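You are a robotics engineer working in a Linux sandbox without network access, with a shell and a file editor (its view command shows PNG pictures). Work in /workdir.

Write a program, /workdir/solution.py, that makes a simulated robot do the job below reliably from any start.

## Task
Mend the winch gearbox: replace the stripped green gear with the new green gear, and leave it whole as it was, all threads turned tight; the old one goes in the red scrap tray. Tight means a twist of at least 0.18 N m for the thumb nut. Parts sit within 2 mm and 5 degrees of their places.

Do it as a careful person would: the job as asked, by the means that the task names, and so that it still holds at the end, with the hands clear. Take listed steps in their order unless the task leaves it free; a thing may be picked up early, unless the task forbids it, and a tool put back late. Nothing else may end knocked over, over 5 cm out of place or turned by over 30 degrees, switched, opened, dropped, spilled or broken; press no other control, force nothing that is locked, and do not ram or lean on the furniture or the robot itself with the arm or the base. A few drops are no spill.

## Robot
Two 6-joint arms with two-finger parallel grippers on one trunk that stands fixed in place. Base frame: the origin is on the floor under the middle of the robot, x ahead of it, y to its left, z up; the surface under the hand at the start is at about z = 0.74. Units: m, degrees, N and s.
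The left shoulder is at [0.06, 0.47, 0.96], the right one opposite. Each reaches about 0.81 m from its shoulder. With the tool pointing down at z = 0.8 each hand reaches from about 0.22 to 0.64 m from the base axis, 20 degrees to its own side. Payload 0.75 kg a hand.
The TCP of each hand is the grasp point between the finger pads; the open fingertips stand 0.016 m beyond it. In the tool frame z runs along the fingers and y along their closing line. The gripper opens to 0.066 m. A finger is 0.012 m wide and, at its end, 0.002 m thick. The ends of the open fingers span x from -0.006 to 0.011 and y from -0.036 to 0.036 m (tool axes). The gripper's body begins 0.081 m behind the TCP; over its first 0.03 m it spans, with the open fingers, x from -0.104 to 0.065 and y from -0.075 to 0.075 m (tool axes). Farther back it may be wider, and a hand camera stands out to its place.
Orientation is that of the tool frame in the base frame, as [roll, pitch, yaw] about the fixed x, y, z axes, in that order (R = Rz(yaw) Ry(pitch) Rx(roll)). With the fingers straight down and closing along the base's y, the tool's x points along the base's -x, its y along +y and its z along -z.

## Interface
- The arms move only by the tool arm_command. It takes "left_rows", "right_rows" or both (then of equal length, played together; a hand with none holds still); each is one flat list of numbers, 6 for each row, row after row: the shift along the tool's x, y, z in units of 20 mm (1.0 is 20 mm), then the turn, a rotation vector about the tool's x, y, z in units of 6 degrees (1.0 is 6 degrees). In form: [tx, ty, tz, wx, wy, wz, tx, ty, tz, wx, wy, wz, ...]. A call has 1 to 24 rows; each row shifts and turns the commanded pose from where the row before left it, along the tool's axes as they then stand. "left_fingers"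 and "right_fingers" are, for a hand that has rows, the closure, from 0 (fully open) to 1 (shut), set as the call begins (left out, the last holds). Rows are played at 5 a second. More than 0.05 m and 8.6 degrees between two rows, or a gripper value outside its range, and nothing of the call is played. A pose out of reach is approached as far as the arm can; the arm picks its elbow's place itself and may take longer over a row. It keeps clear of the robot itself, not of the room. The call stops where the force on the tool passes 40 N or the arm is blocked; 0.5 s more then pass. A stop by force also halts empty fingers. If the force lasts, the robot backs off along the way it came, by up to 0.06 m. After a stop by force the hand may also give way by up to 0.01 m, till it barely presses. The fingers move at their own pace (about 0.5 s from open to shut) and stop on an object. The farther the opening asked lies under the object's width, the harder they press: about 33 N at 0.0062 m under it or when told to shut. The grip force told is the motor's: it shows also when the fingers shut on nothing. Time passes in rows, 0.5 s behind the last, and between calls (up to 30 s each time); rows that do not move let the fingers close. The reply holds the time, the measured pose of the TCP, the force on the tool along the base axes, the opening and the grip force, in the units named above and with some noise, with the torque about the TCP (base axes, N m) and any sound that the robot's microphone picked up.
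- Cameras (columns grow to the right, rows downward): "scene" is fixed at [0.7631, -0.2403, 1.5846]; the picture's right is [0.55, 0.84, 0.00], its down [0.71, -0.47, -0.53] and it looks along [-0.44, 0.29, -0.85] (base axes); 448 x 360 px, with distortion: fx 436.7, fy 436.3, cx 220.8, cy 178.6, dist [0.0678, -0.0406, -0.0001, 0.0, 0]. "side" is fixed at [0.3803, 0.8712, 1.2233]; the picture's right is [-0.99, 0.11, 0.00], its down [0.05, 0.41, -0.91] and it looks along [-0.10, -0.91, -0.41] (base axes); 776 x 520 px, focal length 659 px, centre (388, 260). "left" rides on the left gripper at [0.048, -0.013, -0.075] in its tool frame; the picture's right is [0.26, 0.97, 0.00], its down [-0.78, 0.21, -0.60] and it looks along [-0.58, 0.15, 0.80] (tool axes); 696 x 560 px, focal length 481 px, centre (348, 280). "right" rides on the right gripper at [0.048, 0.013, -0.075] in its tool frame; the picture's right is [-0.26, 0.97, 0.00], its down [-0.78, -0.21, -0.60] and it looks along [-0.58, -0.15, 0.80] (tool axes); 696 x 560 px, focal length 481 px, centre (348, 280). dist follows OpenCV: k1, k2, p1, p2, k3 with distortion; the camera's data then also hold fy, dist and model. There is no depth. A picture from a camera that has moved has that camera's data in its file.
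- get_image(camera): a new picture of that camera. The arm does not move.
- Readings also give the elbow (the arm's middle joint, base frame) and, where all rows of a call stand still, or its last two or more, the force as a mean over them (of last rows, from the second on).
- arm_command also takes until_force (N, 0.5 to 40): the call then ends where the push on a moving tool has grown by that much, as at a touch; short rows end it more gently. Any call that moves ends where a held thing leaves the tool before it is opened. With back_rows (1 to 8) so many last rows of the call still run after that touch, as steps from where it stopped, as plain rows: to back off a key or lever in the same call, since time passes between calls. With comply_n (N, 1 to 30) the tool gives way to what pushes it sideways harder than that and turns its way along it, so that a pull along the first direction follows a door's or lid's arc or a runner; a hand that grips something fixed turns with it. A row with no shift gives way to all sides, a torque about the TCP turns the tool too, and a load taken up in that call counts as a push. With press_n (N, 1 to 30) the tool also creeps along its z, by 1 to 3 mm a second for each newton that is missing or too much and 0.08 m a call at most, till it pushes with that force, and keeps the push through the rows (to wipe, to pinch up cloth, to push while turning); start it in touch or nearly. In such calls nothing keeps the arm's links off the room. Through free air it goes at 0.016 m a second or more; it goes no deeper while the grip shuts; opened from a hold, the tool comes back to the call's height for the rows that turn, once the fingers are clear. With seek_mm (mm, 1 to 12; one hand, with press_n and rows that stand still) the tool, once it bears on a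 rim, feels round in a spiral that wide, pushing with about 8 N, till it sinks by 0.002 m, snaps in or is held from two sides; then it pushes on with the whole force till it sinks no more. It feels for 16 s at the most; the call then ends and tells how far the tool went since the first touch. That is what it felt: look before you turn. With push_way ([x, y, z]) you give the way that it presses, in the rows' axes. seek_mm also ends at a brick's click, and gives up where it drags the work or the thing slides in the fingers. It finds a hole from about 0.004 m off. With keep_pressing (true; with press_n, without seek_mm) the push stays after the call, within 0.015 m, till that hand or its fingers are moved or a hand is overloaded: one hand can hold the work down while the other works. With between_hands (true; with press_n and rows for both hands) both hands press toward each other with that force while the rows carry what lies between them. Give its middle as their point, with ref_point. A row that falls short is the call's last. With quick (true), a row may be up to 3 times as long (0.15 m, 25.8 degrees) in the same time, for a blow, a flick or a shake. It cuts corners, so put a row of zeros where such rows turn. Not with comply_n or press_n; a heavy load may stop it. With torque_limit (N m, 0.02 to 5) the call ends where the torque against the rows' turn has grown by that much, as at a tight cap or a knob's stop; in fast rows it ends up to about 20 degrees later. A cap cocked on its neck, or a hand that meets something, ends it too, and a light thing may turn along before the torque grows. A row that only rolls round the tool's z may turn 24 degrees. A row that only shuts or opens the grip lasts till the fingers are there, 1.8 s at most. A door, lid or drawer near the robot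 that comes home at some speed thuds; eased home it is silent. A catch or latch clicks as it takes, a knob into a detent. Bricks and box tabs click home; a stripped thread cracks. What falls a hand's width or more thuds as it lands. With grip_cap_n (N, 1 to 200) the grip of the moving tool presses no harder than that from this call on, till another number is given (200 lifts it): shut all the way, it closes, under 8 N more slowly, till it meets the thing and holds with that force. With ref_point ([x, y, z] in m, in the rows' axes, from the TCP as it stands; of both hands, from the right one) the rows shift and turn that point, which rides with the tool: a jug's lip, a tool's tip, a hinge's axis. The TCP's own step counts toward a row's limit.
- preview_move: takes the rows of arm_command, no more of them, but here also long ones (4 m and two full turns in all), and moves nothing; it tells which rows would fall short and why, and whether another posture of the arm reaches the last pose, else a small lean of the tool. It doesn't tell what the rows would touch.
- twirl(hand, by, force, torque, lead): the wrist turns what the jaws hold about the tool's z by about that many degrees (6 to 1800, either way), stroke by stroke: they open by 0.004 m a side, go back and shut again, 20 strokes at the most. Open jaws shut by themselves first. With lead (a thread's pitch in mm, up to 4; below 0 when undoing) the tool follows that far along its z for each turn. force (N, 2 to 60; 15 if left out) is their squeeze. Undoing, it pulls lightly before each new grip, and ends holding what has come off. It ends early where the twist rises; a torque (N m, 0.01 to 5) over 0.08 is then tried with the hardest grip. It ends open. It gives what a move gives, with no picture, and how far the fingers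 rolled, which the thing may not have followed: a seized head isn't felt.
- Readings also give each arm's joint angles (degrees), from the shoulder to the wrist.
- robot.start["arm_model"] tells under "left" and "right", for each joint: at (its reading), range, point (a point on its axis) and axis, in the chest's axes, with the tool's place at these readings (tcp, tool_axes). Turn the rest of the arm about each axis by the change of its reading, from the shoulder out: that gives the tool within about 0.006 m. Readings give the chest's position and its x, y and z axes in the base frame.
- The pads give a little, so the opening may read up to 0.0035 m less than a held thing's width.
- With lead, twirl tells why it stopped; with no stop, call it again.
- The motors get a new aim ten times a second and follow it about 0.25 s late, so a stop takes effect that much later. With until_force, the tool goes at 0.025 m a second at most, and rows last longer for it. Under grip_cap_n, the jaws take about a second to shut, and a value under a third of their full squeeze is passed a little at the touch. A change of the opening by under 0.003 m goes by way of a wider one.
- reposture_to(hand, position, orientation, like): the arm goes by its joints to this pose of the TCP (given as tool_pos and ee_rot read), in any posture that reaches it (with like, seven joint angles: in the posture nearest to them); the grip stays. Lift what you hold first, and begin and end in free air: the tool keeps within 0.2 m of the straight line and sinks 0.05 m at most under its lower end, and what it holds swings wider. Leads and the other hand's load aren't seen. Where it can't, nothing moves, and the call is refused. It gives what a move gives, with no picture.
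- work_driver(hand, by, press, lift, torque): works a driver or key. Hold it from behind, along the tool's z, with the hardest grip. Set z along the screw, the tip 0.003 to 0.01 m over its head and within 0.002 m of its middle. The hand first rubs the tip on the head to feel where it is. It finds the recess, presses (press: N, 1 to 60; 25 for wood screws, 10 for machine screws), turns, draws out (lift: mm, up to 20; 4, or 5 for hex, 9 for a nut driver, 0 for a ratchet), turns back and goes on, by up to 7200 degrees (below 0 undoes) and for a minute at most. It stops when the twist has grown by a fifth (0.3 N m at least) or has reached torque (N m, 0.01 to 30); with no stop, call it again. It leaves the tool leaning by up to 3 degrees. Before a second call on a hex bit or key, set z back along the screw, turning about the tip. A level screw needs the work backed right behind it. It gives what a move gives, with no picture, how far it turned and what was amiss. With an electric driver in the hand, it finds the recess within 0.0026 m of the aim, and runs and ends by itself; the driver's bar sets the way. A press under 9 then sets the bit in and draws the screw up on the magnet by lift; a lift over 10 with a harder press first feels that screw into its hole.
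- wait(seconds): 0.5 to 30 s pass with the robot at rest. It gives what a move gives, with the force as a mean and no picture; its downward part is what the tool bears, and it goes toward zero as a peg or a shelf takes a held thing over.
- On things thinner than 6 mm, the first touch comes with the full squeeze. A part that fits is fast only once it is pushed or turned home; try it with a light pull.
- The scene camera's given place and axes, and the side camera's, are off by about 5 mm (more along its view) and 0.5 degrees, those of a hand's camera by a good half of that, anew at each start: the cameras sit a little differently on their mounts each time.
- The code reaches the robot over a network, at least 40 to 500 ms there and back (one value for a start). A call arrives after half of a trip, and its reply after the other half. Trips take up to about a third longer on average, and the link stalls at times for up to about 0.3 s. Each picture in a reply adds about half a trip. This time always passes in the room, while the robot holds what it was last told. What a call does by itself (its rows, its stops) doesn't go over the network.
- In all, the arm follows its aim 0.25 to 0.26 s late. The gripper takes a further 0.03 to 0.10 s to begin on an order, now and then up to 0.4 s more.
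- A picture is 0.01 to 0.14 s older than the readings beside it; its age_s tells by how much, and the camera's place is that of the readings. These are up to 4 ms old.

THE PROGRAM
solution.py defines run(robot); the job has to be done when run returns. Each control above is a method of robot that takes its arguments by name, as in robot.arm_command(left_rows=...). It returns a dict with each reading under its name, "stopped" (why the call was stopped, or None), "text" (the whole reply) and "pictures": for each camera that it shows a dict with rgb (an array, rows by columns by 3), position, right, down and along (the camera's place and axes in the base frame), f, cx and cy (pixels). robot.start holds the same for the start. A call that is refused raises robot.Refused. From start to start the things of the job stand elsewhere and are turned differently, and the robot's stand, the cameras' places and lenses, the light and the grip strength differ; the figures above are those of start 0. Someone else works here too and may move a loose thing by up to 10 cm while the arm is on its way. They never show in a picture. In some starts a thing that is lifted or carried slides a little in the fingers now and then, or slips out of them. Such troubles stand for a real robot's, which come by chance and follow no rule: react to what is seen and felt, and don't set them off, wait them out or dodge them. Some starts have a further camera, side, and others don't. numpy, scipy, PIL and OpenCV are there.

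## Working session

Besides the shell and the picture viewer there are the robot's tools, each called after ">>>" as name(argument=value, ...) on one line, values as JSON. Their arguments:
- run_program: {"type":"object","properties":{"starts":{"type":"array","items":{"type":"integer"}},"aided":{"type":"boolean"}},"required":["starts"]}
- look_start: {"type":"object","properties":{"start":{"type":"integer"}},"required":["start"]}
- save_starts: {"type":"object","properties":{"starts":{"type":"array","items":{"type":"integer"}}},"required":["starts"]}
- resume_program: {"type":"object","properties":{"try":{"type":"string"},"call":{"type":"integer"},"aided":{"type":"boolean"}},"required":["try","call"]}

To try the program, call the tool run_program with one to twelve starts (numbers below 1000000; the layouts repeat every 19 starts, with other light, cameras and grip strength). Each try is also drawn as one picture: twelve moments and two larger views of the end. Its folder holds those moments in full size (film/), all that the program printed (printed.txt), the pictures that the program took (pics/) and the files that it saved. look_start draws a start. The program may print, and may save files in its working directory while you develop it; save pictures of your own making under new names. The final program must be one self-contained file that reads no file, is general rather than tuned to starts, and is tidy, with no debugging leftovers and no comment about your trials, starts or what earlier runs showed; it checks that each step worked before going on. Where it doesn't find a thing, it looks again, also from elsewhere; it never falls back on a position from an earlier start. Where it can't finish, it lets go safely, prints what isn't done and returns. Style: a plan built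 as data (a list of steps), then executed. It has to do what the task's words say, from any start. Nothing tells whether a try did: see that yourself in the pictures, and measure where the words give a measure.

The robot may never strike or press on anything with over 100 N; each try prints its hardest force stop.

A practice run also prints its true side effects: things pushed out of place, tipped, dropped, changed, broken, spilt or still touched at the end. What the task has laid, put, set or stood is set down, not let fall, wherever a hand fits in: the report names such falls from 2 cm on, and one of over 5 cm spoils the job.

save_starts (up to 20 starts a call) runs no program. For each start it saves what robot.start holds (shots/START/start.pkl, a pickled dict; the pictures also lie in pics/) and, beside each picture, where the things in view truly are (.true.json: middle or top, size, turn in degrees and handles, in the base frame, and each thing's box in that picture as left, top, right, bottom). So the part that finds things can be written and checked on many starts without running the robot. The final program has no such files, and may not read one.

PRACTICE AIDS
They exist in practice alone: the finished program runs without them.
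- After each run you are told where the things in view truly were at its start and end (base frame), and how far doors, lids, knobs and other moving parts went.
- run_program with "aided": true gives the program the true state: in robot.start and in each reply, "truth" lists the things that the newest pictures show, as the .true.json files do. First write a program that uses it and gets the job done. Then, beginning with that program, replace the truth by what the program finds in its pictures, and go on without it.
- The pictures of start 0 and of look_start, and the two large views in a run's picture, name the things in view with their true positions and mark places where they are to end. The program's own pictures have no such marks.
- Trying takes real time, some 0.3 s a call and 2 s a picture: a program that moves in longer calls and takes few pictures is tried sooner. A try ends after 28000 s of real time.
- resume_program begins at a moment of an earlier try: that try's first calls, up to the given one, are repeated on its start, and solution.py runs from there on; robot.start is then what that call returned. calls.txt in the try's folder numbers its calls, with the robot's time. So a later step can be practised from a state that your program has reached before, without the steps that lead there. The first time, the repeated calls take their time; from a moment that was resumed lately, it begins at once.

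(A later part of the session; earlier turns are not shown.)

```bash
cd /workdir && ls && wc -l src/*.py dev/debug.py && cat dev/build.sh && grep -n -E '^\s*(say|note|note_map)\(' src/*.py | wc -l && grep -n -E '\b(say|note|note_map)\(' src/*.py
```

```text
dev
pics
runs
shots
solution.py
src
start0
   123 src/10_base.py
   233 src/20_shapes.py
   291 src/30_vision.py
   189 src/35_find.py
   324 src/40_arm.py
   306 src/50_bench.py
   183 src/60_look.py
   399 src/70_work.py
    50 src/90_plan.py
   169 dev/debug.py
  2267 total
#!/bin/bash
# [R="run,call run,call"] build.sh experiment.py
cd /workdir; cat src/[1-9]*.py dev/debug.py "$@" > solution.py
for r in $R; do run=${r%,*}; echo "if __import__('os').getcwd().endswith('_${run#*_}'): _RESUME = ('$run', ${r#*,})" >> solution.py; done
python3 -m py_compile solution.py && rm -rf __pycache__
28
src/35_find.py:67:    say("find gearbox", score)
src/35_find.py:85:    say("find tray", [score for score, _ in found])
src/50_bench.py:79:        say("mount", arm.name, six[:3], "share %.2f" % share)
src/50_bench.py:108:        note("box rise " + arm.name, view, fit, untwist(view.pose @ fit.motion @ inv(view.pose), point))
src/50_bench.py:117:        note("sight " + arm.name, view, fit, untwist(view.pose @ inv(fit.motion) @ inv(view.pose), pivot))
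src/50_bench.py:129:        say("      surprise %.1f" % surprise, "box", self.state[34:36], "%.1f" % (self.state[36] / DEG))
src/50_bench.py:149:        note("measure " + part.name, view, fit, untwist(found @ inv(guess), apply(guess, UP * part.height / 2)))
src/50_bench.py:216:        note_map(self, view, bare, seen)
src/60_look.py:161:        say("      in hand", part.place[:3, 3], part.place[:3, 2] / DEG, "open %.1f" % arm.opening, rel(self, part))
src/60_look.py:171:        say("      mounted", found, rel(self, part))
src/70_work.py:15:        say("      shut %.1f" % arm.opening, "F", arm.force)
src/70_work.py:36:                say("      not there", arm.miss(tool()), "F", arm.force)
src/70_work.py:50:            say("      lifted %.1f" % (arm.tool() - start)[2, 3], "F", arm.force)
src/70_work.py:61:        say("take", part.name, arm.name, "lean %.0f roll %.0f" % (tilt(grip, -UP), arm.roll_at(self.pose_of(part) @ grip)), self.pose_of(part)[:3, 3], "tilt %.0f" % tilt(self.pose_of(part)))
src/70_work.py:86:        say("choice", part.name, arm.name, "cost %.1f" % cost)
src/70_work.py:93:        say("relay", "%.1f" % total, None if spot is None else spot[:2, 3])
src/70_work.py:124:        say("      released", arm.miss(here))
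src/70_work.py:146:        say("      set down", part.name, pose[:3, 3], "height %.1f" % height, "F", arm.force)
src/70_work.py:206:                say("      aimed", there, rel(self, part))
src/70_work.py:209:                    say("      touched", rel(self, part), "F", arm.force)
src/70_work.py:225:            say("      sought", rel(self, part), "F", arm.force)
src/70_work.py:241:            say("      sunk", rel(self, part))
src/70_work.py:249:            say("      pressed", rel(self, part), "F", arm.force)
src/70_work.py:293:            say("      released", arm.miss(tool()))
src/70_work.py:300:        say("      rise %.2f seen %+.2f" % (self.rise(nut), higher), "miss", arm.miss(tool()))
src/70_work.py:314:        say("      turned %d rise %.2f" % (by, self.rise(nut)), "T", arm.torque, "roll T %.2f" % (arm.torque @ arm.tool()[:3, 2]), "F", arm.force)
src/70_work.py:350:        say("      circled", rel(self, nut), "F", arm.force)
src/90_plan.py:38:            say("TROUBLE", wording(step), trouble, "| call", mechanic.robot._n)
```

```bash
cd /workdir && cat dev/debug.py && cat src/10_base.py && cat src/90_plan.py
```

```text
import pickle as _pickle
cv2.setNumThreads(1)
_log = open("log.txt", "w")
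_count = [0]
_events = []
np.set_printoptions(precision=2, suppress=True, linewidth=200)


def say(*words):
    print(*words, file=_log, flush=True)


def note(what, view=None, fit=None, six=None):
    _count[0] += 1
    name = "n%03d_%s" % (_count[0], what.replace(" ", "_"))
    if fit is not None:
        say(name, "call %d" % (len(_events) - 1 + (_RESUME[1] if _RESUME else 0)), "score %.2f n %d" % (fit.score, fit.count), six[:3], six[3:] / DEG)
        im = (255 * (view.rgb[..., ::-1] / 255.) ** 0.75).astype(np.uint8)
        for p in view.pixels(fit.samples(fit.motion)[:, :3]):
            cv2.circle(im, tuple(np.round(p * 8).astype(int)), 5, (255, 0, 255), -1, cv2.LINE_AA, 3)
        cv2.imwrite(name + ".jpg", im, [1, 80])


_REPLAY = None


class _Spy:
    def __init__(self, robot):
        self.last = {}
        self._robot, self.start, self.Refused, self._n, self._old = robot, robot.start, getattr(robot, "Refused", Exception), 0, []
        if _REPLAY:
            self._old = _load(_REPLAY[0])[:_REPLAY[1] + 1]
            self.start = self._old[0][2]
        _events.append(("start", {}, dict(self.start)))

    def __getattr__(self, name):
        def call(**arguments):
            self._n += 1
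            if self._n < len(self._old):
                assert self._old[self._n][0] == name, ("replay differs", self._n, name)
                reply = dict(self._old[self._n][2])
                reply["pictures"] = {c: dict(p, rgb=cv2.imdecode(p["rgb"], 1)) for c, p in reply.get("pictures", {}).items()}
            else:
                reply = getattr(self._robot, name)(**arguments)
            self.last = reply if reply.get("truth") else getattr(self, "last", reply)
            keep = dict(reply)
            keep["pictures"] = {c: dict(p, rgb=cv2.imencode(".jpg", p["rgb"], [1, 97, cv2.IMWRITE_JPEG_SAMPLING_FACTOR, cv2.IMWRITE_JPEG_SAMPLING_FACTOR_444])[1]) for c, p in (reply.get("pictures") or {}).items()}
            if self._n < len(self._old):
                keep = self._old[self._n][2]
            else:
                reply = dict(reply, pictures={c: dict(p, rgb=cv2.imdecode(p["rgb"], 1)) for c, p in keep["pictures"].items()}) if _LOSSY else reply
            _events.append((name, arguments, keep))
            if reply.get("stopped") or name not in ("arm_command", "get_image"):
                extra = [l for l in reply.get("text", "").split("\n") if not l.startswith(("left", "right", "chest"))]
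                say("  call", self._n, name, {k: v for k, v in arguments.items() if not k.endswith("rows")}, "->", reply.get("stopped"), extra)
            return reply
        return call


_LOSSY = True


def _save():
    with open("events.pkl", "ab") as f:
        for e in _events[_saved[0]:]:
            _pickle.dump(e, f)
    for e in _events[_saved[0]:]:
        e[2].pop("pictures", None)
    _saved[0] = len(_events)


def _load(run):
    out = []
    with open("/workdir/runs/%s/events.pkl" % run, "rb") as f:
        while f.peek(1):
            out.append(_pickle.load(f))
    return out


_saved = [0]


def _truth(robot):
    return [(t["name"], np.round(1000 * np.array(t["centre"])), t.get("yaw"), t.get("tilt")) for t in robot.last.get("truth", []) if "centre" in t]


def rel(b, part):
    p = b.off_seat(part)
    return "rel %s tilt %s yaw %.1f" % (p[:3, 3], p[:2, 2] / DEG, azimuth(p[:3, 0]))


def note_map(b, view, bare, seen):
    _count[0] += 1
    im = view.from_above(view.rgb, GRID_X, GRID_Y, TABLE)[0][..., ::-1] * seen[..., None]
    im = (255 * (im / 255) ** 0.7).astype(np.uint8)
    marked = im.copy(); marked[bare & seen, 1] = 255
    total = np.dstack([255 * b.bare / np.maximum(b.mapped, 1)] * 3).astype(np.uint8)
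    cv2.imwrite("n%03d_map.jpg" % _count[0], np.vstack([x[::-1, ::-1] for x in (im, marked, total)]))


def _plain(b):
    def flat(o, skip):
        return {k: copy.deepcopy(v) for k, v in vars(o).items() if k not in skip}
    return dict(bench=flat(b, ("robot", "arms", "parts", "slots", "tray")),
                arms=[dict(flat(a, ("robot", "values", "holding")), holding=a.holding and a.holding.name) for a in b.arms],
                parts={n: dict({k: copy.deepcopy(v) for k, v in vars(p).items() if k in ("place", "mounted")}, hand=p.hand and p.hand.name, phases=[s.phase for s in p.solids if s.teeth]) for n, p in b.parts.items()})


def _restore(b, data):
    for k, v in data["bench"].items():
        if k == "state":
            b.state[:] = v
        else:
            setattr(b, k, v)
    arms = {a.name: a for a in b.arms}
    for a, d in zip(b.arms, data["arms"]):
        vars(a).update(d)
        a.holding = b.parts.get(d["holding"])
    for n, d in data["parts"].items():
        p = b.parts[n]
        vars(p).update({k: v for k, v in d.items() if k != "phases"})
        p.hand = arms.get(d["hand"])
        for s, phase in zip([s for s in p.solids if s.teeth], d["phases"]):
            s.set_phase(phase)


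_RESUME = None


def checkpoint(b, index):
    n = b.robot._n
    start = dict(b.robot.start)
    _pickle.dump((_plain(b), start, index), open("ck%04d.pkl" % n, "wb"))
    clock = max([e[2].get("clock", 0) for e in _events[-30:]])
    say("CHECKPOINT", n, "step", index, wording(PLAN[index]), "clock %.0f" % clock, "cpu %.0f" % __import__("time").process_time())
    _save()


def tr(robot):
    say("    truth", "; ".join("%s %d %d %d y%d t%d" % (n[:7], *c, y, t or 0) for n, c, y, t in _truth(robot) if any(w in n for w in ("nut", "case", "bar", "green", "drum", "scrap"))))


_STOP = 99


def run(robot):
    robot = _Spy(robot)
    try:
        first = 0
        if _RESUME:
            data, start, first = _pickle.load(open("/workdir/runs/%s/ck%04d.pkl" % _RESUME, "rb"))
            robot.start, robot._n = start, _RESUME[1]
        b = Mechanic(robot)
        if _RESUME:
            _restore(b, data)
        globals()["_B"] = b
        for index in range(first, min(len(PLAN), _STOP)):
            checkpoint(b, index)
            if not carry_out(b, PLAN[index]):
                print("Not done from", wording(PLAN[index])); say("FAILED", wording(PLAN[index]))
                carry_out(b, PLAN[-1])
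                break
            tr(robot)
        else:
            print("Reached step", min(len(PLAN), _STOP), "of", len(PLAN)); say("DONE")
    except Exception:
        import traceback; say(traceback.format_exc()); print(traceback.format_exc())
    _save()
"""Mends the winch gearbox: swaps the stripped green gear for the new one.

Lengths are in mm and angles in degrees unless said otherwise; poses are 4 x 4 matrices.
The parts are found by fitting their known shapes to the hand cameras' pictures, and each
picture of the gearbox also calibrates the arm that took it.
"""
import copy
import itertools
from operator import itemgetter

import cv2
import numpy as np
from scipy.spatial.transform import Rotation

TABLE = 740.0
X, Y, UP = np.eye(3)
DEG = np.pi / 180
TIPS = np.array([0.0, 0.0, 16.0])       # the fingertips in the tool frame


class Trouble(Exception):
    """A step did not work."""


class Moved(Trouble):
    """The gearbox is not where it was thought to be."""


# ---------------------------------------------------------------- poses

def rot(vector):
    return cv2.Rodrigues(np.asarray(vector, float))[0]


def rotvec(matrix):
    return Rotation.from_matrix(matrix).as_rotvec()


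def frame(rotation=np.eye(3), at=(0, 0, 0)):
    pose = np.eye(4)
    pose[:3, :3], pose[:3, 3] = rotation, at
    return pose


def inv(pose):
    return frame(pose[:3, :3].T, -pose[:3, :3].T @ pose[:3, 3])


def apply(pose, points):
    return np.asarray(points, float) @ pose[:3, :3].T + pose[:3, 3]


def upright(at, yaw=0.0):
    return frame(rot(UP * yaw * DEG), at)


def shifted(pose, by):
    return frame(pose[:3, :3], pose[:3, 3] + by)


def twist(six, pivot):
    """The motion that turns about pivot by six[3:] (radians) and shifts by six[:3]."""
    turn = rot(six[3:])
    return frame(turn, pivot - turn @ pivot + six[:3])


def untwist(motion, pivot):
    return np.r_[apply(motion, pivot) - pivot, rotvec(motion[:3, :3])]


def turned(pose, vector, pivot):
    """The pose turned about pivot by a rotation vector in degrees."""
    return twist(np.r_[0, 0, 0, vector * DEG], pivot) @ pose


def unit(vector):
    return vector / (np.linalg.norm(vector, axis=-1, keepdims=True) + 1e-12)


def heading(angle):
    return np.array([np.cos(angle * DEG), np.sin(angle * DEG), 0.0])


def azimuth(vector):
    return np.arctan2(vector[1], vector[0]) / DEG


def wrap(angle, period=360.0):
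    return (angle + period / 2) % period - period / 2


def apart(a, b):
    """The level distance between two poses."""
    return np.linalg.norm((a - b)[:2, 3])


def tilt(pose, way=UP):
    return np.arccos(np.clip(pose[:3, 2] @ way, -1, 1)) / DEG


def levelled(pose):
    """The pose with its z set straight up or down by the shortest turn."""
    way = UP if pose[2, 2] > 0 else -UP
    return turned(pose, unit(np.cross(pose[:3, 2], way)) * tilt(pose, way), pose[:3, 3])


def hand_down(facing, lean=0.0):
    """Tool axes with the fingers down, the camera looking toward facing, and the tips leaning that way."""
    return rot(UP * facing * DEG) @ rot(-Y * lean * DEG) @ np.diag([-1.0, 1.0, -1.0])


def spread(shift, turn, axes=np.eye(3)):
    """Covariance of a twist from its deviations (mm, degrees) along the given axes."""
    both = np.kron(np.eye(2), axes)
    return both @ np.diag(np.r_[np.ones(3) * shift, np.ones(3) * turn * DEG] ** 2) @ both.T


def lever(offset):
    """Carries a twist to a pivot that lies offset away."""
    carry = np.eye(6)
    carry[:3, 3:] = np.cross(np.eye(3), offset).T
    return carry


# ---------------------------------------------------------------- the plan

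PLAN = [
    ("look the bench over", Mechanic.survey, None),
    ("find the", Mechanic.locate, "new gear"),
    ("unscrew the", Mechanic.unscrew, "drum-end nut"),
    ("unscrew the", Mechanic.unscrew, "motor-end nut"),
    ("take off the", Mechanic.take_off, "bridge bar"),
    ("take off the", Mechanic.take_off, "drum gear"),
    ("scrap the", Mechanic.scrap, "stripped gear"),
    ("fit the", Mechanic.fit, "new gear"),
    ("fit the", Mechanic.fit, "drum gear"),
    ("fit the", Mechanic.fit, "bridge bar"),
    ("screw on the", Mechanic.screw_on, "motor-end nut"),
    ("screw on the", Mechanic.screw_on, "drum-end nut"),
    ("take the hands away", Mechanic.stand_clear, None),
]
TRIES = 10


def wording(step):
    return f"{step[0]} {step[2] or ''}".strip()


def carry_out(mechanic, step):
    """Does a step, trying again after a mishap; tells whether it worked."""
    _, action, name = step
    mishap = None
    for _ in range(TRIES):
        try:
            if mishap:
                mechanic.recover(mishap)
            action(mechanic, *([mechanic.parts[name]] if name else []))
            return True
        except (Trouble, mechanic.robot.Refused) as trouble:
            print(f"{wording(step)}: {trouble}")
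            say("TROUBLE", wording(step), trouble, "| call", mechanic.robot._n)
            mishap = trouble
    return False


def run(robot):
    mechanic = Mechanic(robot)
    for index, step in enumerate(PLAN):
        if not carry_out(mechanic, step):
            print("Not done:", "; ".join(wording(step) for step in PLAN[index:-1]))
            carry_out(mechanic, PLAN[-1])
            return
    print("The gearbox is mended.")
```

```bash
cd /workdir && cat src/70_work.py
```

```text
# ---------------------------------------------------------------- the work

class Mechanic(Lookout):
    """The steps of the job. Each takes things as it finds them, so it can be tried again."""
    PITCH = 1.25                      # of the studs' thread
    THREAD = 7.1                      # how far a nut rises before it comes off
    TIGHT = 0.38                      # N m by the wrist's reading, which holds some friction
    FIRM = 0.2                        # N m; a twist that lasts so through many steps is tight too: the fingers slip

    # ---- taking and putting down

    def close_on(self, arm, part, width):
        arm.fingers(0)
        say("      shut %.1f" % arm.opening, "F", arm.force)
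        if abs(arm.opening - width + 1) > 3.5:
            arm.release(max(width, arm.opening) + 14)
            raise Trouble(f"the fingers missed the {part.name}")

    def reach_for(self, arm, part, tool, width):
        """Brings the open fingers round a part, looking on the way; tool() is the pose that they are to have."""
        for _ in range(3):
            above = arm.leaning(shifted(tool(), UP * 32))
            self.travel(arm, above, opening=width + 26)
            if part.mounted:
                self.look(arm)
            else:
                self.check_place(part, arm.picture())
            if apart(above, tool()) < 6:
                near = arm.leaning(shifted(tool(), UP * (part.bite + 6)))
                arm.go(near, pace=8, opening=width + 16)
                if arm.aim(near, within=2, height=4):
                    arm.go(tool(), pace=5)
                    if arm.aim(tool(), within=1, height=2, turn=3 if part.round else 0.6):
                        return
                say("      not there", arm.miss(tool()), "F", arm.force)
        raise Trouble(f"the fingers do not get round the {part.name}")

    def lift(self, arm, part):
        """Lifts what the fingers have closed on; tells whether it came free of the gearbox."""
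        start, pose, heights = arm.tool(), self.pose_of(part), [35]
        if part.mounted:
            clear = part.post - part.seat[2, 3] - self.rise(part) + 18
            heights = [12, clear] if clear > 22 else [12]
        else:
            self.put(part, pose, arm)
        for height in heights:
            arm.go(arm.leaning(shifted(start, UP * height)), pace=3 if height < 20 else 5, free=False)
            view = arm.picture()
            say("      lifted %.1f" % (arm.tool() - start)[2, 3], "F", arm.force)
            if part.mounted and self.box_rise(arm, view, part) > min((arm.tool() - start)[2, 3] - 4, 6):
                arm.go(start, pace=2, free=False)
                return False
        self.put(part, arm.tool() @ inv(start) @ pose, arm)
        self.check_hold(part, view)
        return True

    def take(self, arm, part, grip):
        if grip is None:
            raise Trouble(f"the {part.name} is out of reach")
        say("take", part.name, arm.name, "lean %.0f roll %.0f" % (tilt(grip, -UP), arm.roll_at(self.pose_of(part) @ grip)), self.pose_of(part)[:3, 3], "tilt %.0f" % tilt(self.pose_of(part)))
        self.failed_grips.append(self.pose_of(part) @ grip)
        self.reach_for(arm, part, lambda: self.pose_of(part) @ grip, part.width_in(grip))
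        self.close_on(arm, part, part.width_in(grip))
        self.failed_grips.pop()
        if not self.lift(arm, part):
            raise Trouble(f"the {part.name} sticks in the gearbox")

    def find_upright(self, part):
        """Finds a loose part; if it has fallen over, it is taken by the rim and set down so that it settles upright."""
        for _ in range(4):
            self.locate(part)
            if tilt(part.place) < 50 or not part.round:
                return
            (_, grip), arm = min(((self.choose_rim_grip(arm, part), arm) for arm in self.arms),
                                 key=lambda option: option[0][0])
            self.take(arm, part, grip)
            self.put_aside(part)
        raise Trouble(f"the {part.name} does not stand upright")

    def fetch(self, part, goal):
        """Takes a part with the arm that can bring it to goal; if there is none, it is moved to where one can."""
        poses = [self.pose_of(part)] + ([] if goal is None else [goal])
        (cost, grip), arm = min(((self.choose_grip(arm, part, poses), arm) for arm in self.arms),
                                key=lambda option: option[0][0])
        say("choice", part.name, arm.name, "cost %.1f" % cost)
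        giver, taker, relays = self.nearest_arm(poses[0]), self.nearest_arm(poses[-1]), [(np.inf, None, None)]
        if cost > 10 and goal is not None:
            for rank, spot in enumerate(self.free_spots(part, {giver, taker})[:30]):
                fetching, handing = self.choose_grip(giver, part, [poses[0], spot])
                relays.append((rank / 8 + fetching + self.choose_grip(taker, part, [spot, goal])[0], handing, spot))
        total, handing, spot = min(relays, key=itemgetter(0))
        say("relay", "%.1f" % total, None if spot is None else spot[:2, 3])
        if total + 6 < cost:
            self.take(giver, part, handing)
            self.set_down(part, spot)
        elif grip is None:
            self.take(giver, part, self.choose_grip(giver, part, poses, range(28, 56, 3))[1])
        else:
            self.take(arm, part, grip)

    def held_for(self, part, goal):
        """Tells whether a part sits so in the fingers that it can be brought to goal."""
        return (tilt(part.place, -UP) < 62 and np.linalg.norm(apply(inv(part.place), TIPS)[:2]) < 20
                and self.choose_yaw(part, goal) is not None)

    def pick_up(self, part, goal=None):
        """Gets a part into a hand that can bring it to goal."""
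        for _ in range(4):
            if part.hand and (goal is None or self.held_for(part, goal)):
                return
            self.put_aside(part)
            if not part.mounted:
                self.find_upright(part)
            self.fetch(part, goal)
        raise Trouble(f"the {part.name} does not sit well in the fingers")

    def let_go(self, part, mounted=False):
        """Opens the fingers and draws the hand up from the part."""
        arm = part.hand or self.nearest_arm(self.pose_of(part))
        self.put(part, self.pose_of(part), mounted=mounted)
        here, opening = arm.tool(), arm.opening
        arm.release(opening + 21)
        say("      released", arm.miss(here))
        arm.aim(here, within=3, height=20, turn=20)
        arm.go(arm.leaning(shifted(here, UP * 35)), pace=8)
        arm.fingers(opening + 31)

    def set_down(self, part, spot):
        """Sets the held part down on a spot of the table, or in the tray."""
        arm, turn = part.hand, self.choose_yaw(part, spot, part.tipped(38))
        if turn is None:
            self.spoil(part, spot)
            raise Trouble(f"the {part.name} cannot be set down there as it is held")
        pose = spot @ turn
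        self.travel(arm, arm.leaning(shifted(pose, UP * 42) @ inv(part.place)))
        view = arm.picture()
        self.check_hold(part, view)
        if self.in_tray(spot):
            seen, score = self.measure(view, self.tray, self.tray.place, 6, 3)
            if score < 0.2 or apart(seen, spot) > 22:
                raise Trouble("the scrap tray is no longer where it was")
        arm.go(arm.leaning(shifted(pose, UP * 7) @ inv(part.place), part.place[:3, 3]), pace=6)
        arm.sink(self.pose_of(part)[2, 3] - pose[2, 3] + 2)
        height = self.pose_of(part)[2, 3] - pose[2, 3]
        say("      set down", part.name, pose[:3, 3], "height %.1f" % height, "F", arm.force)
        if height > 8:
            self.spoil(part, spot)
            raise Trouble(f"something is in the way under the {part.name}")
        self.let_go(part)
        found, score = self.measure_loose(arm.picture(), part, part.place, 2, 3)
        if score > 0.25:
            self.put(part, found)
        else:
            self.locate(part)

    def put_aside(self, part, *takers):
        """Sets the part, if it is held, down on the bare table where these arms too can reach it."""
        if part.hand:
            spots = self.free_spots(part, {part.hand, *takers})
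            if not spots:
                raise Trouble(f"there is no room for the {part.name}")
            self.set_down(part, spots[0])

    # ---- the bar and the gears

    def take_off(self, part):
        """Clears a part off the gearbox; one that was lost on the way is looked for, as it may lie on top."""
        if not part.mounted and not part.hand:
            self.locate(part)
        outline = apply(inv(self.box) @ self.pose_of(part), part.corners) * (1, 1, 0)
        if not part.hand and self.parts["case"].gap(outline).min() < 8:
            self.pick_up(part)
        self.put_aside(part)

    def in_tray(self, pose):
        return np.abs(apply(inv(self.tray.place), pose[:3, 3])).max() < 40

    def scrap(self, part):
        """Takes a part out and sets it down in the scrap tray."""
        for _ in range(3):
            self.locate(self.tray)
            if not part.mounted and not part.hand:
                self.locate(part)
                if self.in_tray(self.pose_of(part)):
                    return
            self.pick_up(part, self.tray.place)
            self.set_down(part, shifted(levelled(self.tray.place), UP * (TABLE + 4 - self.tray.place[2, 3])))
        raise Trouble(f"the {part.name} is not in the tray")

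    def present(self, part, turn):
        """Sets the held part on the top of its post, turned so about its axis."""
        arm, top = part.hand, part.post - part.seat[2, 3]

        def above(height):
            return arm.leaning(self.seat(part) @ shifted(turn, UP * height) @ inv(part.place), part.place[:3, 3])

        for _ in range(4):
            if apart(self.pose_of(part), self.seat(part)) > 7 or self.rise(part) > top + 20:
                self.travel(arm, above(top + 28))
                self.check_hold(part, self.look(arm))
            if apart(self.pose_of(part), self.seat(part)) < 7:
                self.travel(arm, above(top + 5), pace=5)
                self.check_hold(part, self.look(arm))
                there = arm.aim(above(top + 4), part.place[:3, 3], within=0.8, height=2.8, turn=3 if part.round else 0.3)
                say("      aimed", there, rel(self, part))
                if there:
                    arm.sink(self.rise(part) - top + 3)
                    say("      touched", rel(self, part), "F", arm.force)
                    return
        raise Trouble(f"the {part.name} does not get over its post")

    def thread_on(self, part):
        """Feels the held part onto its post, or the bar onto both its studs."""
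        arm, top = part.hand, part.post - part.seat[2, 3]
        for _ in range(3):
            turn = self.choose_yaw(part, self.seat(part))
            if turn is None:
                raise Trouble(f"the {part.name} does not get to its post as it is held")
            self.present(part, turn)
            if not part.round:
                arm.press(4, part.place[:3, 3], circle=2.2)
            elif self.rise(part) > top - 2.5:
                arm.press(5, part.place[:3, 3], seek_mm=4)
            say("      sought", rel(self, part), "F", arm.force)
            self.check_hold(part, self.look(arm))
            if self.rise(part) < (top - 1.8 if part.round else 11):
                return
            arm.go(arm.leaning(shifted(arm.tool(), UP * (top + 22 - self.rise(part)))), pace=4)
        raise Trouble(f"the {part.name} does not go onto its post")

    def fit(self, part):
        """Puts a gear on its axle or the bar on its studs."""
        if part.mounted and self.rise(part) < self.PLAY:
            return
        self.pick_up(part, self.seat(part))
        self.thread_on(part)
        arm, low = part.hand, 1.8
        if self.rise(part) > 12:
            arm.sink(self.rise(part) - 4)
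            say("      sunk", rel(self, part))
        for force in (5, 5, 8, 11):
            if self.rise(part) < low:
                arm.sink(4)
            elif part.toothed:
                arm.press(force, part.place[:3, 3], turns=[2] * 4 + [-2] * 8 + [2] * 4)
            else:
                arm.press(force, part.place[:3, 3], circle=1.2)
            say("      pressed", rel(self, part), "F", arm.force)
            self.check_hold(part, self.look(arm))
            if self.rise(part) < low:
                break
        if self.rise(part) > 12:
            raise Trouble(f"the {part.name} does not go down its post")
        self.leave_seated(arm, part)

    def leave_seated(self, arm, part):
        """Lets a part go on its post and looks, twice if need be, that it is down."""
        self.let_go(part, mounted=True)
        if not self.check_mounted(part, self.look(arm, without=part)) and not self.inspect(part):
            raise Trouble(f"the {part.name} is not down on its seat")

    # ---- the nuts

    def stroke_for(self, arm, nut, tightening=False):
        """The lean of the grip on a nut, and how far the hand can turn it to either side of straight out.

        A far nut is swung by the whole arm, but tightened in short strokes of the wrist, which feels the twist.
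        """
        at = self.seat(nut)[:3, 3]
        if arm.distance(at) < 600:
            return 0, 155
        if tightening:
            return 0, 28
        halves = [half for half in range(15, 80, 5) for side in (-1, 1)
                  if arm.stretch(frame(at=at + 7 * UP) @ nut.grip(arm.outward(at) + side * half, 26)) > arm.REACH - 4]
        if halves[:1] == [15]:
            raise Trouble(f"the {nut.name} is out of reach")
        return 26, min(halves + [80]) - 5

    def grip_nut(self, arm, nut, way):
        """Grips a nut on its stud for a stroke to the left (way 1) or right; gives the stroke's angle."""
        lean, half = self.stroke_for(arm, nut, way < 0 and self.rise(nut) < 1)

        def tool():
            at = self.pose_of(nut)[:3, 3]
            return arm.leaning(frame(at=at) @ nut.grip(arm.outward(at) - way * half, lean))

        in_place = np.linalg.norm(arm.miss(tool())) < 8 and arm.swings() == bool(lean)
        if arm.opening < nut.width + 15:
            arm.release(nut.width + 18)
        if in_place:
            say("      released", arm.miss(tool()))
            arm.aim(shifted(arm.tool(), arm.miss(tool()) + UP * max(5 - self.rise(nut), 0)), within=3, height=2.5)
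            arm.turn(-way * half - arm.roll_at(arm.tool()), self.seat(nut)[:3, 3])
        else:
            self.reach_for(arm, nut, tool, nut.width)
        pose, score = self.measure(self.look(arm, without=nut), nut, self.pose_of(nut), (0.4, 0.4, 1.5), 0.5)
        higher = (inv(self.seat(nut)) @ pose)[2, 3] - self.rise(nut)
        say("      rise %.2f seen %+.2f" % (self.rise(nut), higher), "miss", arm.miss(tool()))
        if score < 0.2:
            self.put(nut, pose)
            raise Trouble(f"the {nut.name} is not on its stud")
        nut.place = shifted(nut.place, UP * (higher - np.clip(higher, -2, 2)))
        if not arm.aim(tool(), within=1.2, height=2):
            self.reach_for(arm, nut, tool, nut.width)
        self.close_on(arm, nut, nut.width)
        return 2 * half

    def turn_nut(self, arm, nut, by):
        rise = self.PITCH * by / 360
        arm.turn(by, self.seat(nut)[:3, 3], rise)
        nut.place = shifted(nut.place, UP * rise)
        say("      turned %d rise %.2f" % (by, self.rise(nut)), "T", arm.torque, "roll T %.2f" % (arm.torque @ arm.tool()[:3, 2]), "F", arm.force)

    def unscrew(self, nut):
        """Turns a nut off its stud and sets it down on the table."""
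        arm = self.nearest_arm(self.seat(nut))
        for _ in range(40):
            if not nut.mounted:
                return self.take_off(nut)
            self.turn_nut(arm, nut, self.grip_nut(arm, nut, 1))
            if self.rise(nut) > self.THREAD - 0.3:
                nut.place = shifted(nut.seat, UP * (self.THREAD - 0.3))
                self.lift(arm, nut)
        raise Trouble(f"the {nut.name} does not come off")

    def start_nut(self, nut):
        """Fetches a nut, sets it on its stud and gives it the first stroke."""
        arm = self.nearest_arm(self.seat(nut))
        lean, half = self.stroke_for(arm, nut)

        def held_true(within=2.2):
            off = nut.grip(0, lean) @ nut.place
            return nut.hand is arm and tilt(off) < 5 and np.linalg.norm(apply(off, nut.middle)[:2]) < within

        for _ in range(3):
            if not held_true():
                self.put_aside(nut, arm)
                self.find_upright(nut)
                cost, grip = self.choose_grip(arm, nut, [nut.place], [lean])
                if cost < 25:
                    self.take(arm, nut, grip)
                else:
                    self.pick_up(nut)
        self.present(nut, upright((0, 0, 0), half - arm.roll_at(self.seat(nut) @ inv(nut.place))))
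        if not held_true(3.0):
            raise Trouble(f"the {nut.name} has slid in the fingers")
        arm.press(4, nut.place[:3, 3], circle=1.8)
        say("      circled", rel(self, nut), "F", arm.force)
        self.put(nut, shifted(self.seat(nut), UP * self.THREAD), mounted=True)
        self.turn_nut(arm, nut, -2 * half)
        if self.lift(arm, nut):
            raise Trouble(f"the {nut.name} does not catch its thread")

    def screw_on(self, nut):
        """Turns a nut down its stud until it is tight."""
        if not nut.mounted:
            self.start_nut(nut)
        arm, firm = self.nearest_arm(self.seat(nut)), 0
        for _ in range(60):
            left = self.grip_nut(arm, nut, -1)
            while left > 1:
                step = min(left, 5 if firm else max(15, (self.rise(nut) - 0.6) / self.PITCH * 360))
                self.turn_nut(arm, nut, -step)
                left, torque = left - step, abs(arm.torque @ arm.tool()[:3, 2])
                firm += self.rise(nut) < 2 and torque > self.FIRM and not arm.swings()
                if firm > 8 or (firm and torque > self.TIGHT):
                    return self.leave_seated(arm, nut)
        raise Trouble(f"the {nut.name} does not get tight")

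    # ---- after a mishap, and at the end

    def recover(self, trouble):
        """Takes the hands up from the work, and finds out what they have lost and where the gearbox is."""
        lost = []
        for arm in self.arms:
            part = arm.holding
            if part:
                arm.fingers(0)
            if part and arm.opening < part.width - 5:
                self.put(part, self.pose_of(part))
                lost.append(part)
            if not arm.holding and arm.opening < 36:
                arm.fingers(arm.opening + 12)
            arm.go(arm.leaning(self.raised(arm, shifted(arm.tool(), UP * 5))), pace=5)
        if isinstance(trouble, Moved):
            self.find_box()
        for part in lost:
            if apart(part.place, self.seat(part)) < 15:
                self.inspect(part)
            if not part.mounted:
                self.put(part, upright((*part.place[:2, 3], TABLE), azimuth(part.place[:3, 0])))

    def stand_clear(self):
        for arm in self.arms:
            if arm.holding:
                self.put_aside(arm.holding)
            self.park(arm)
```

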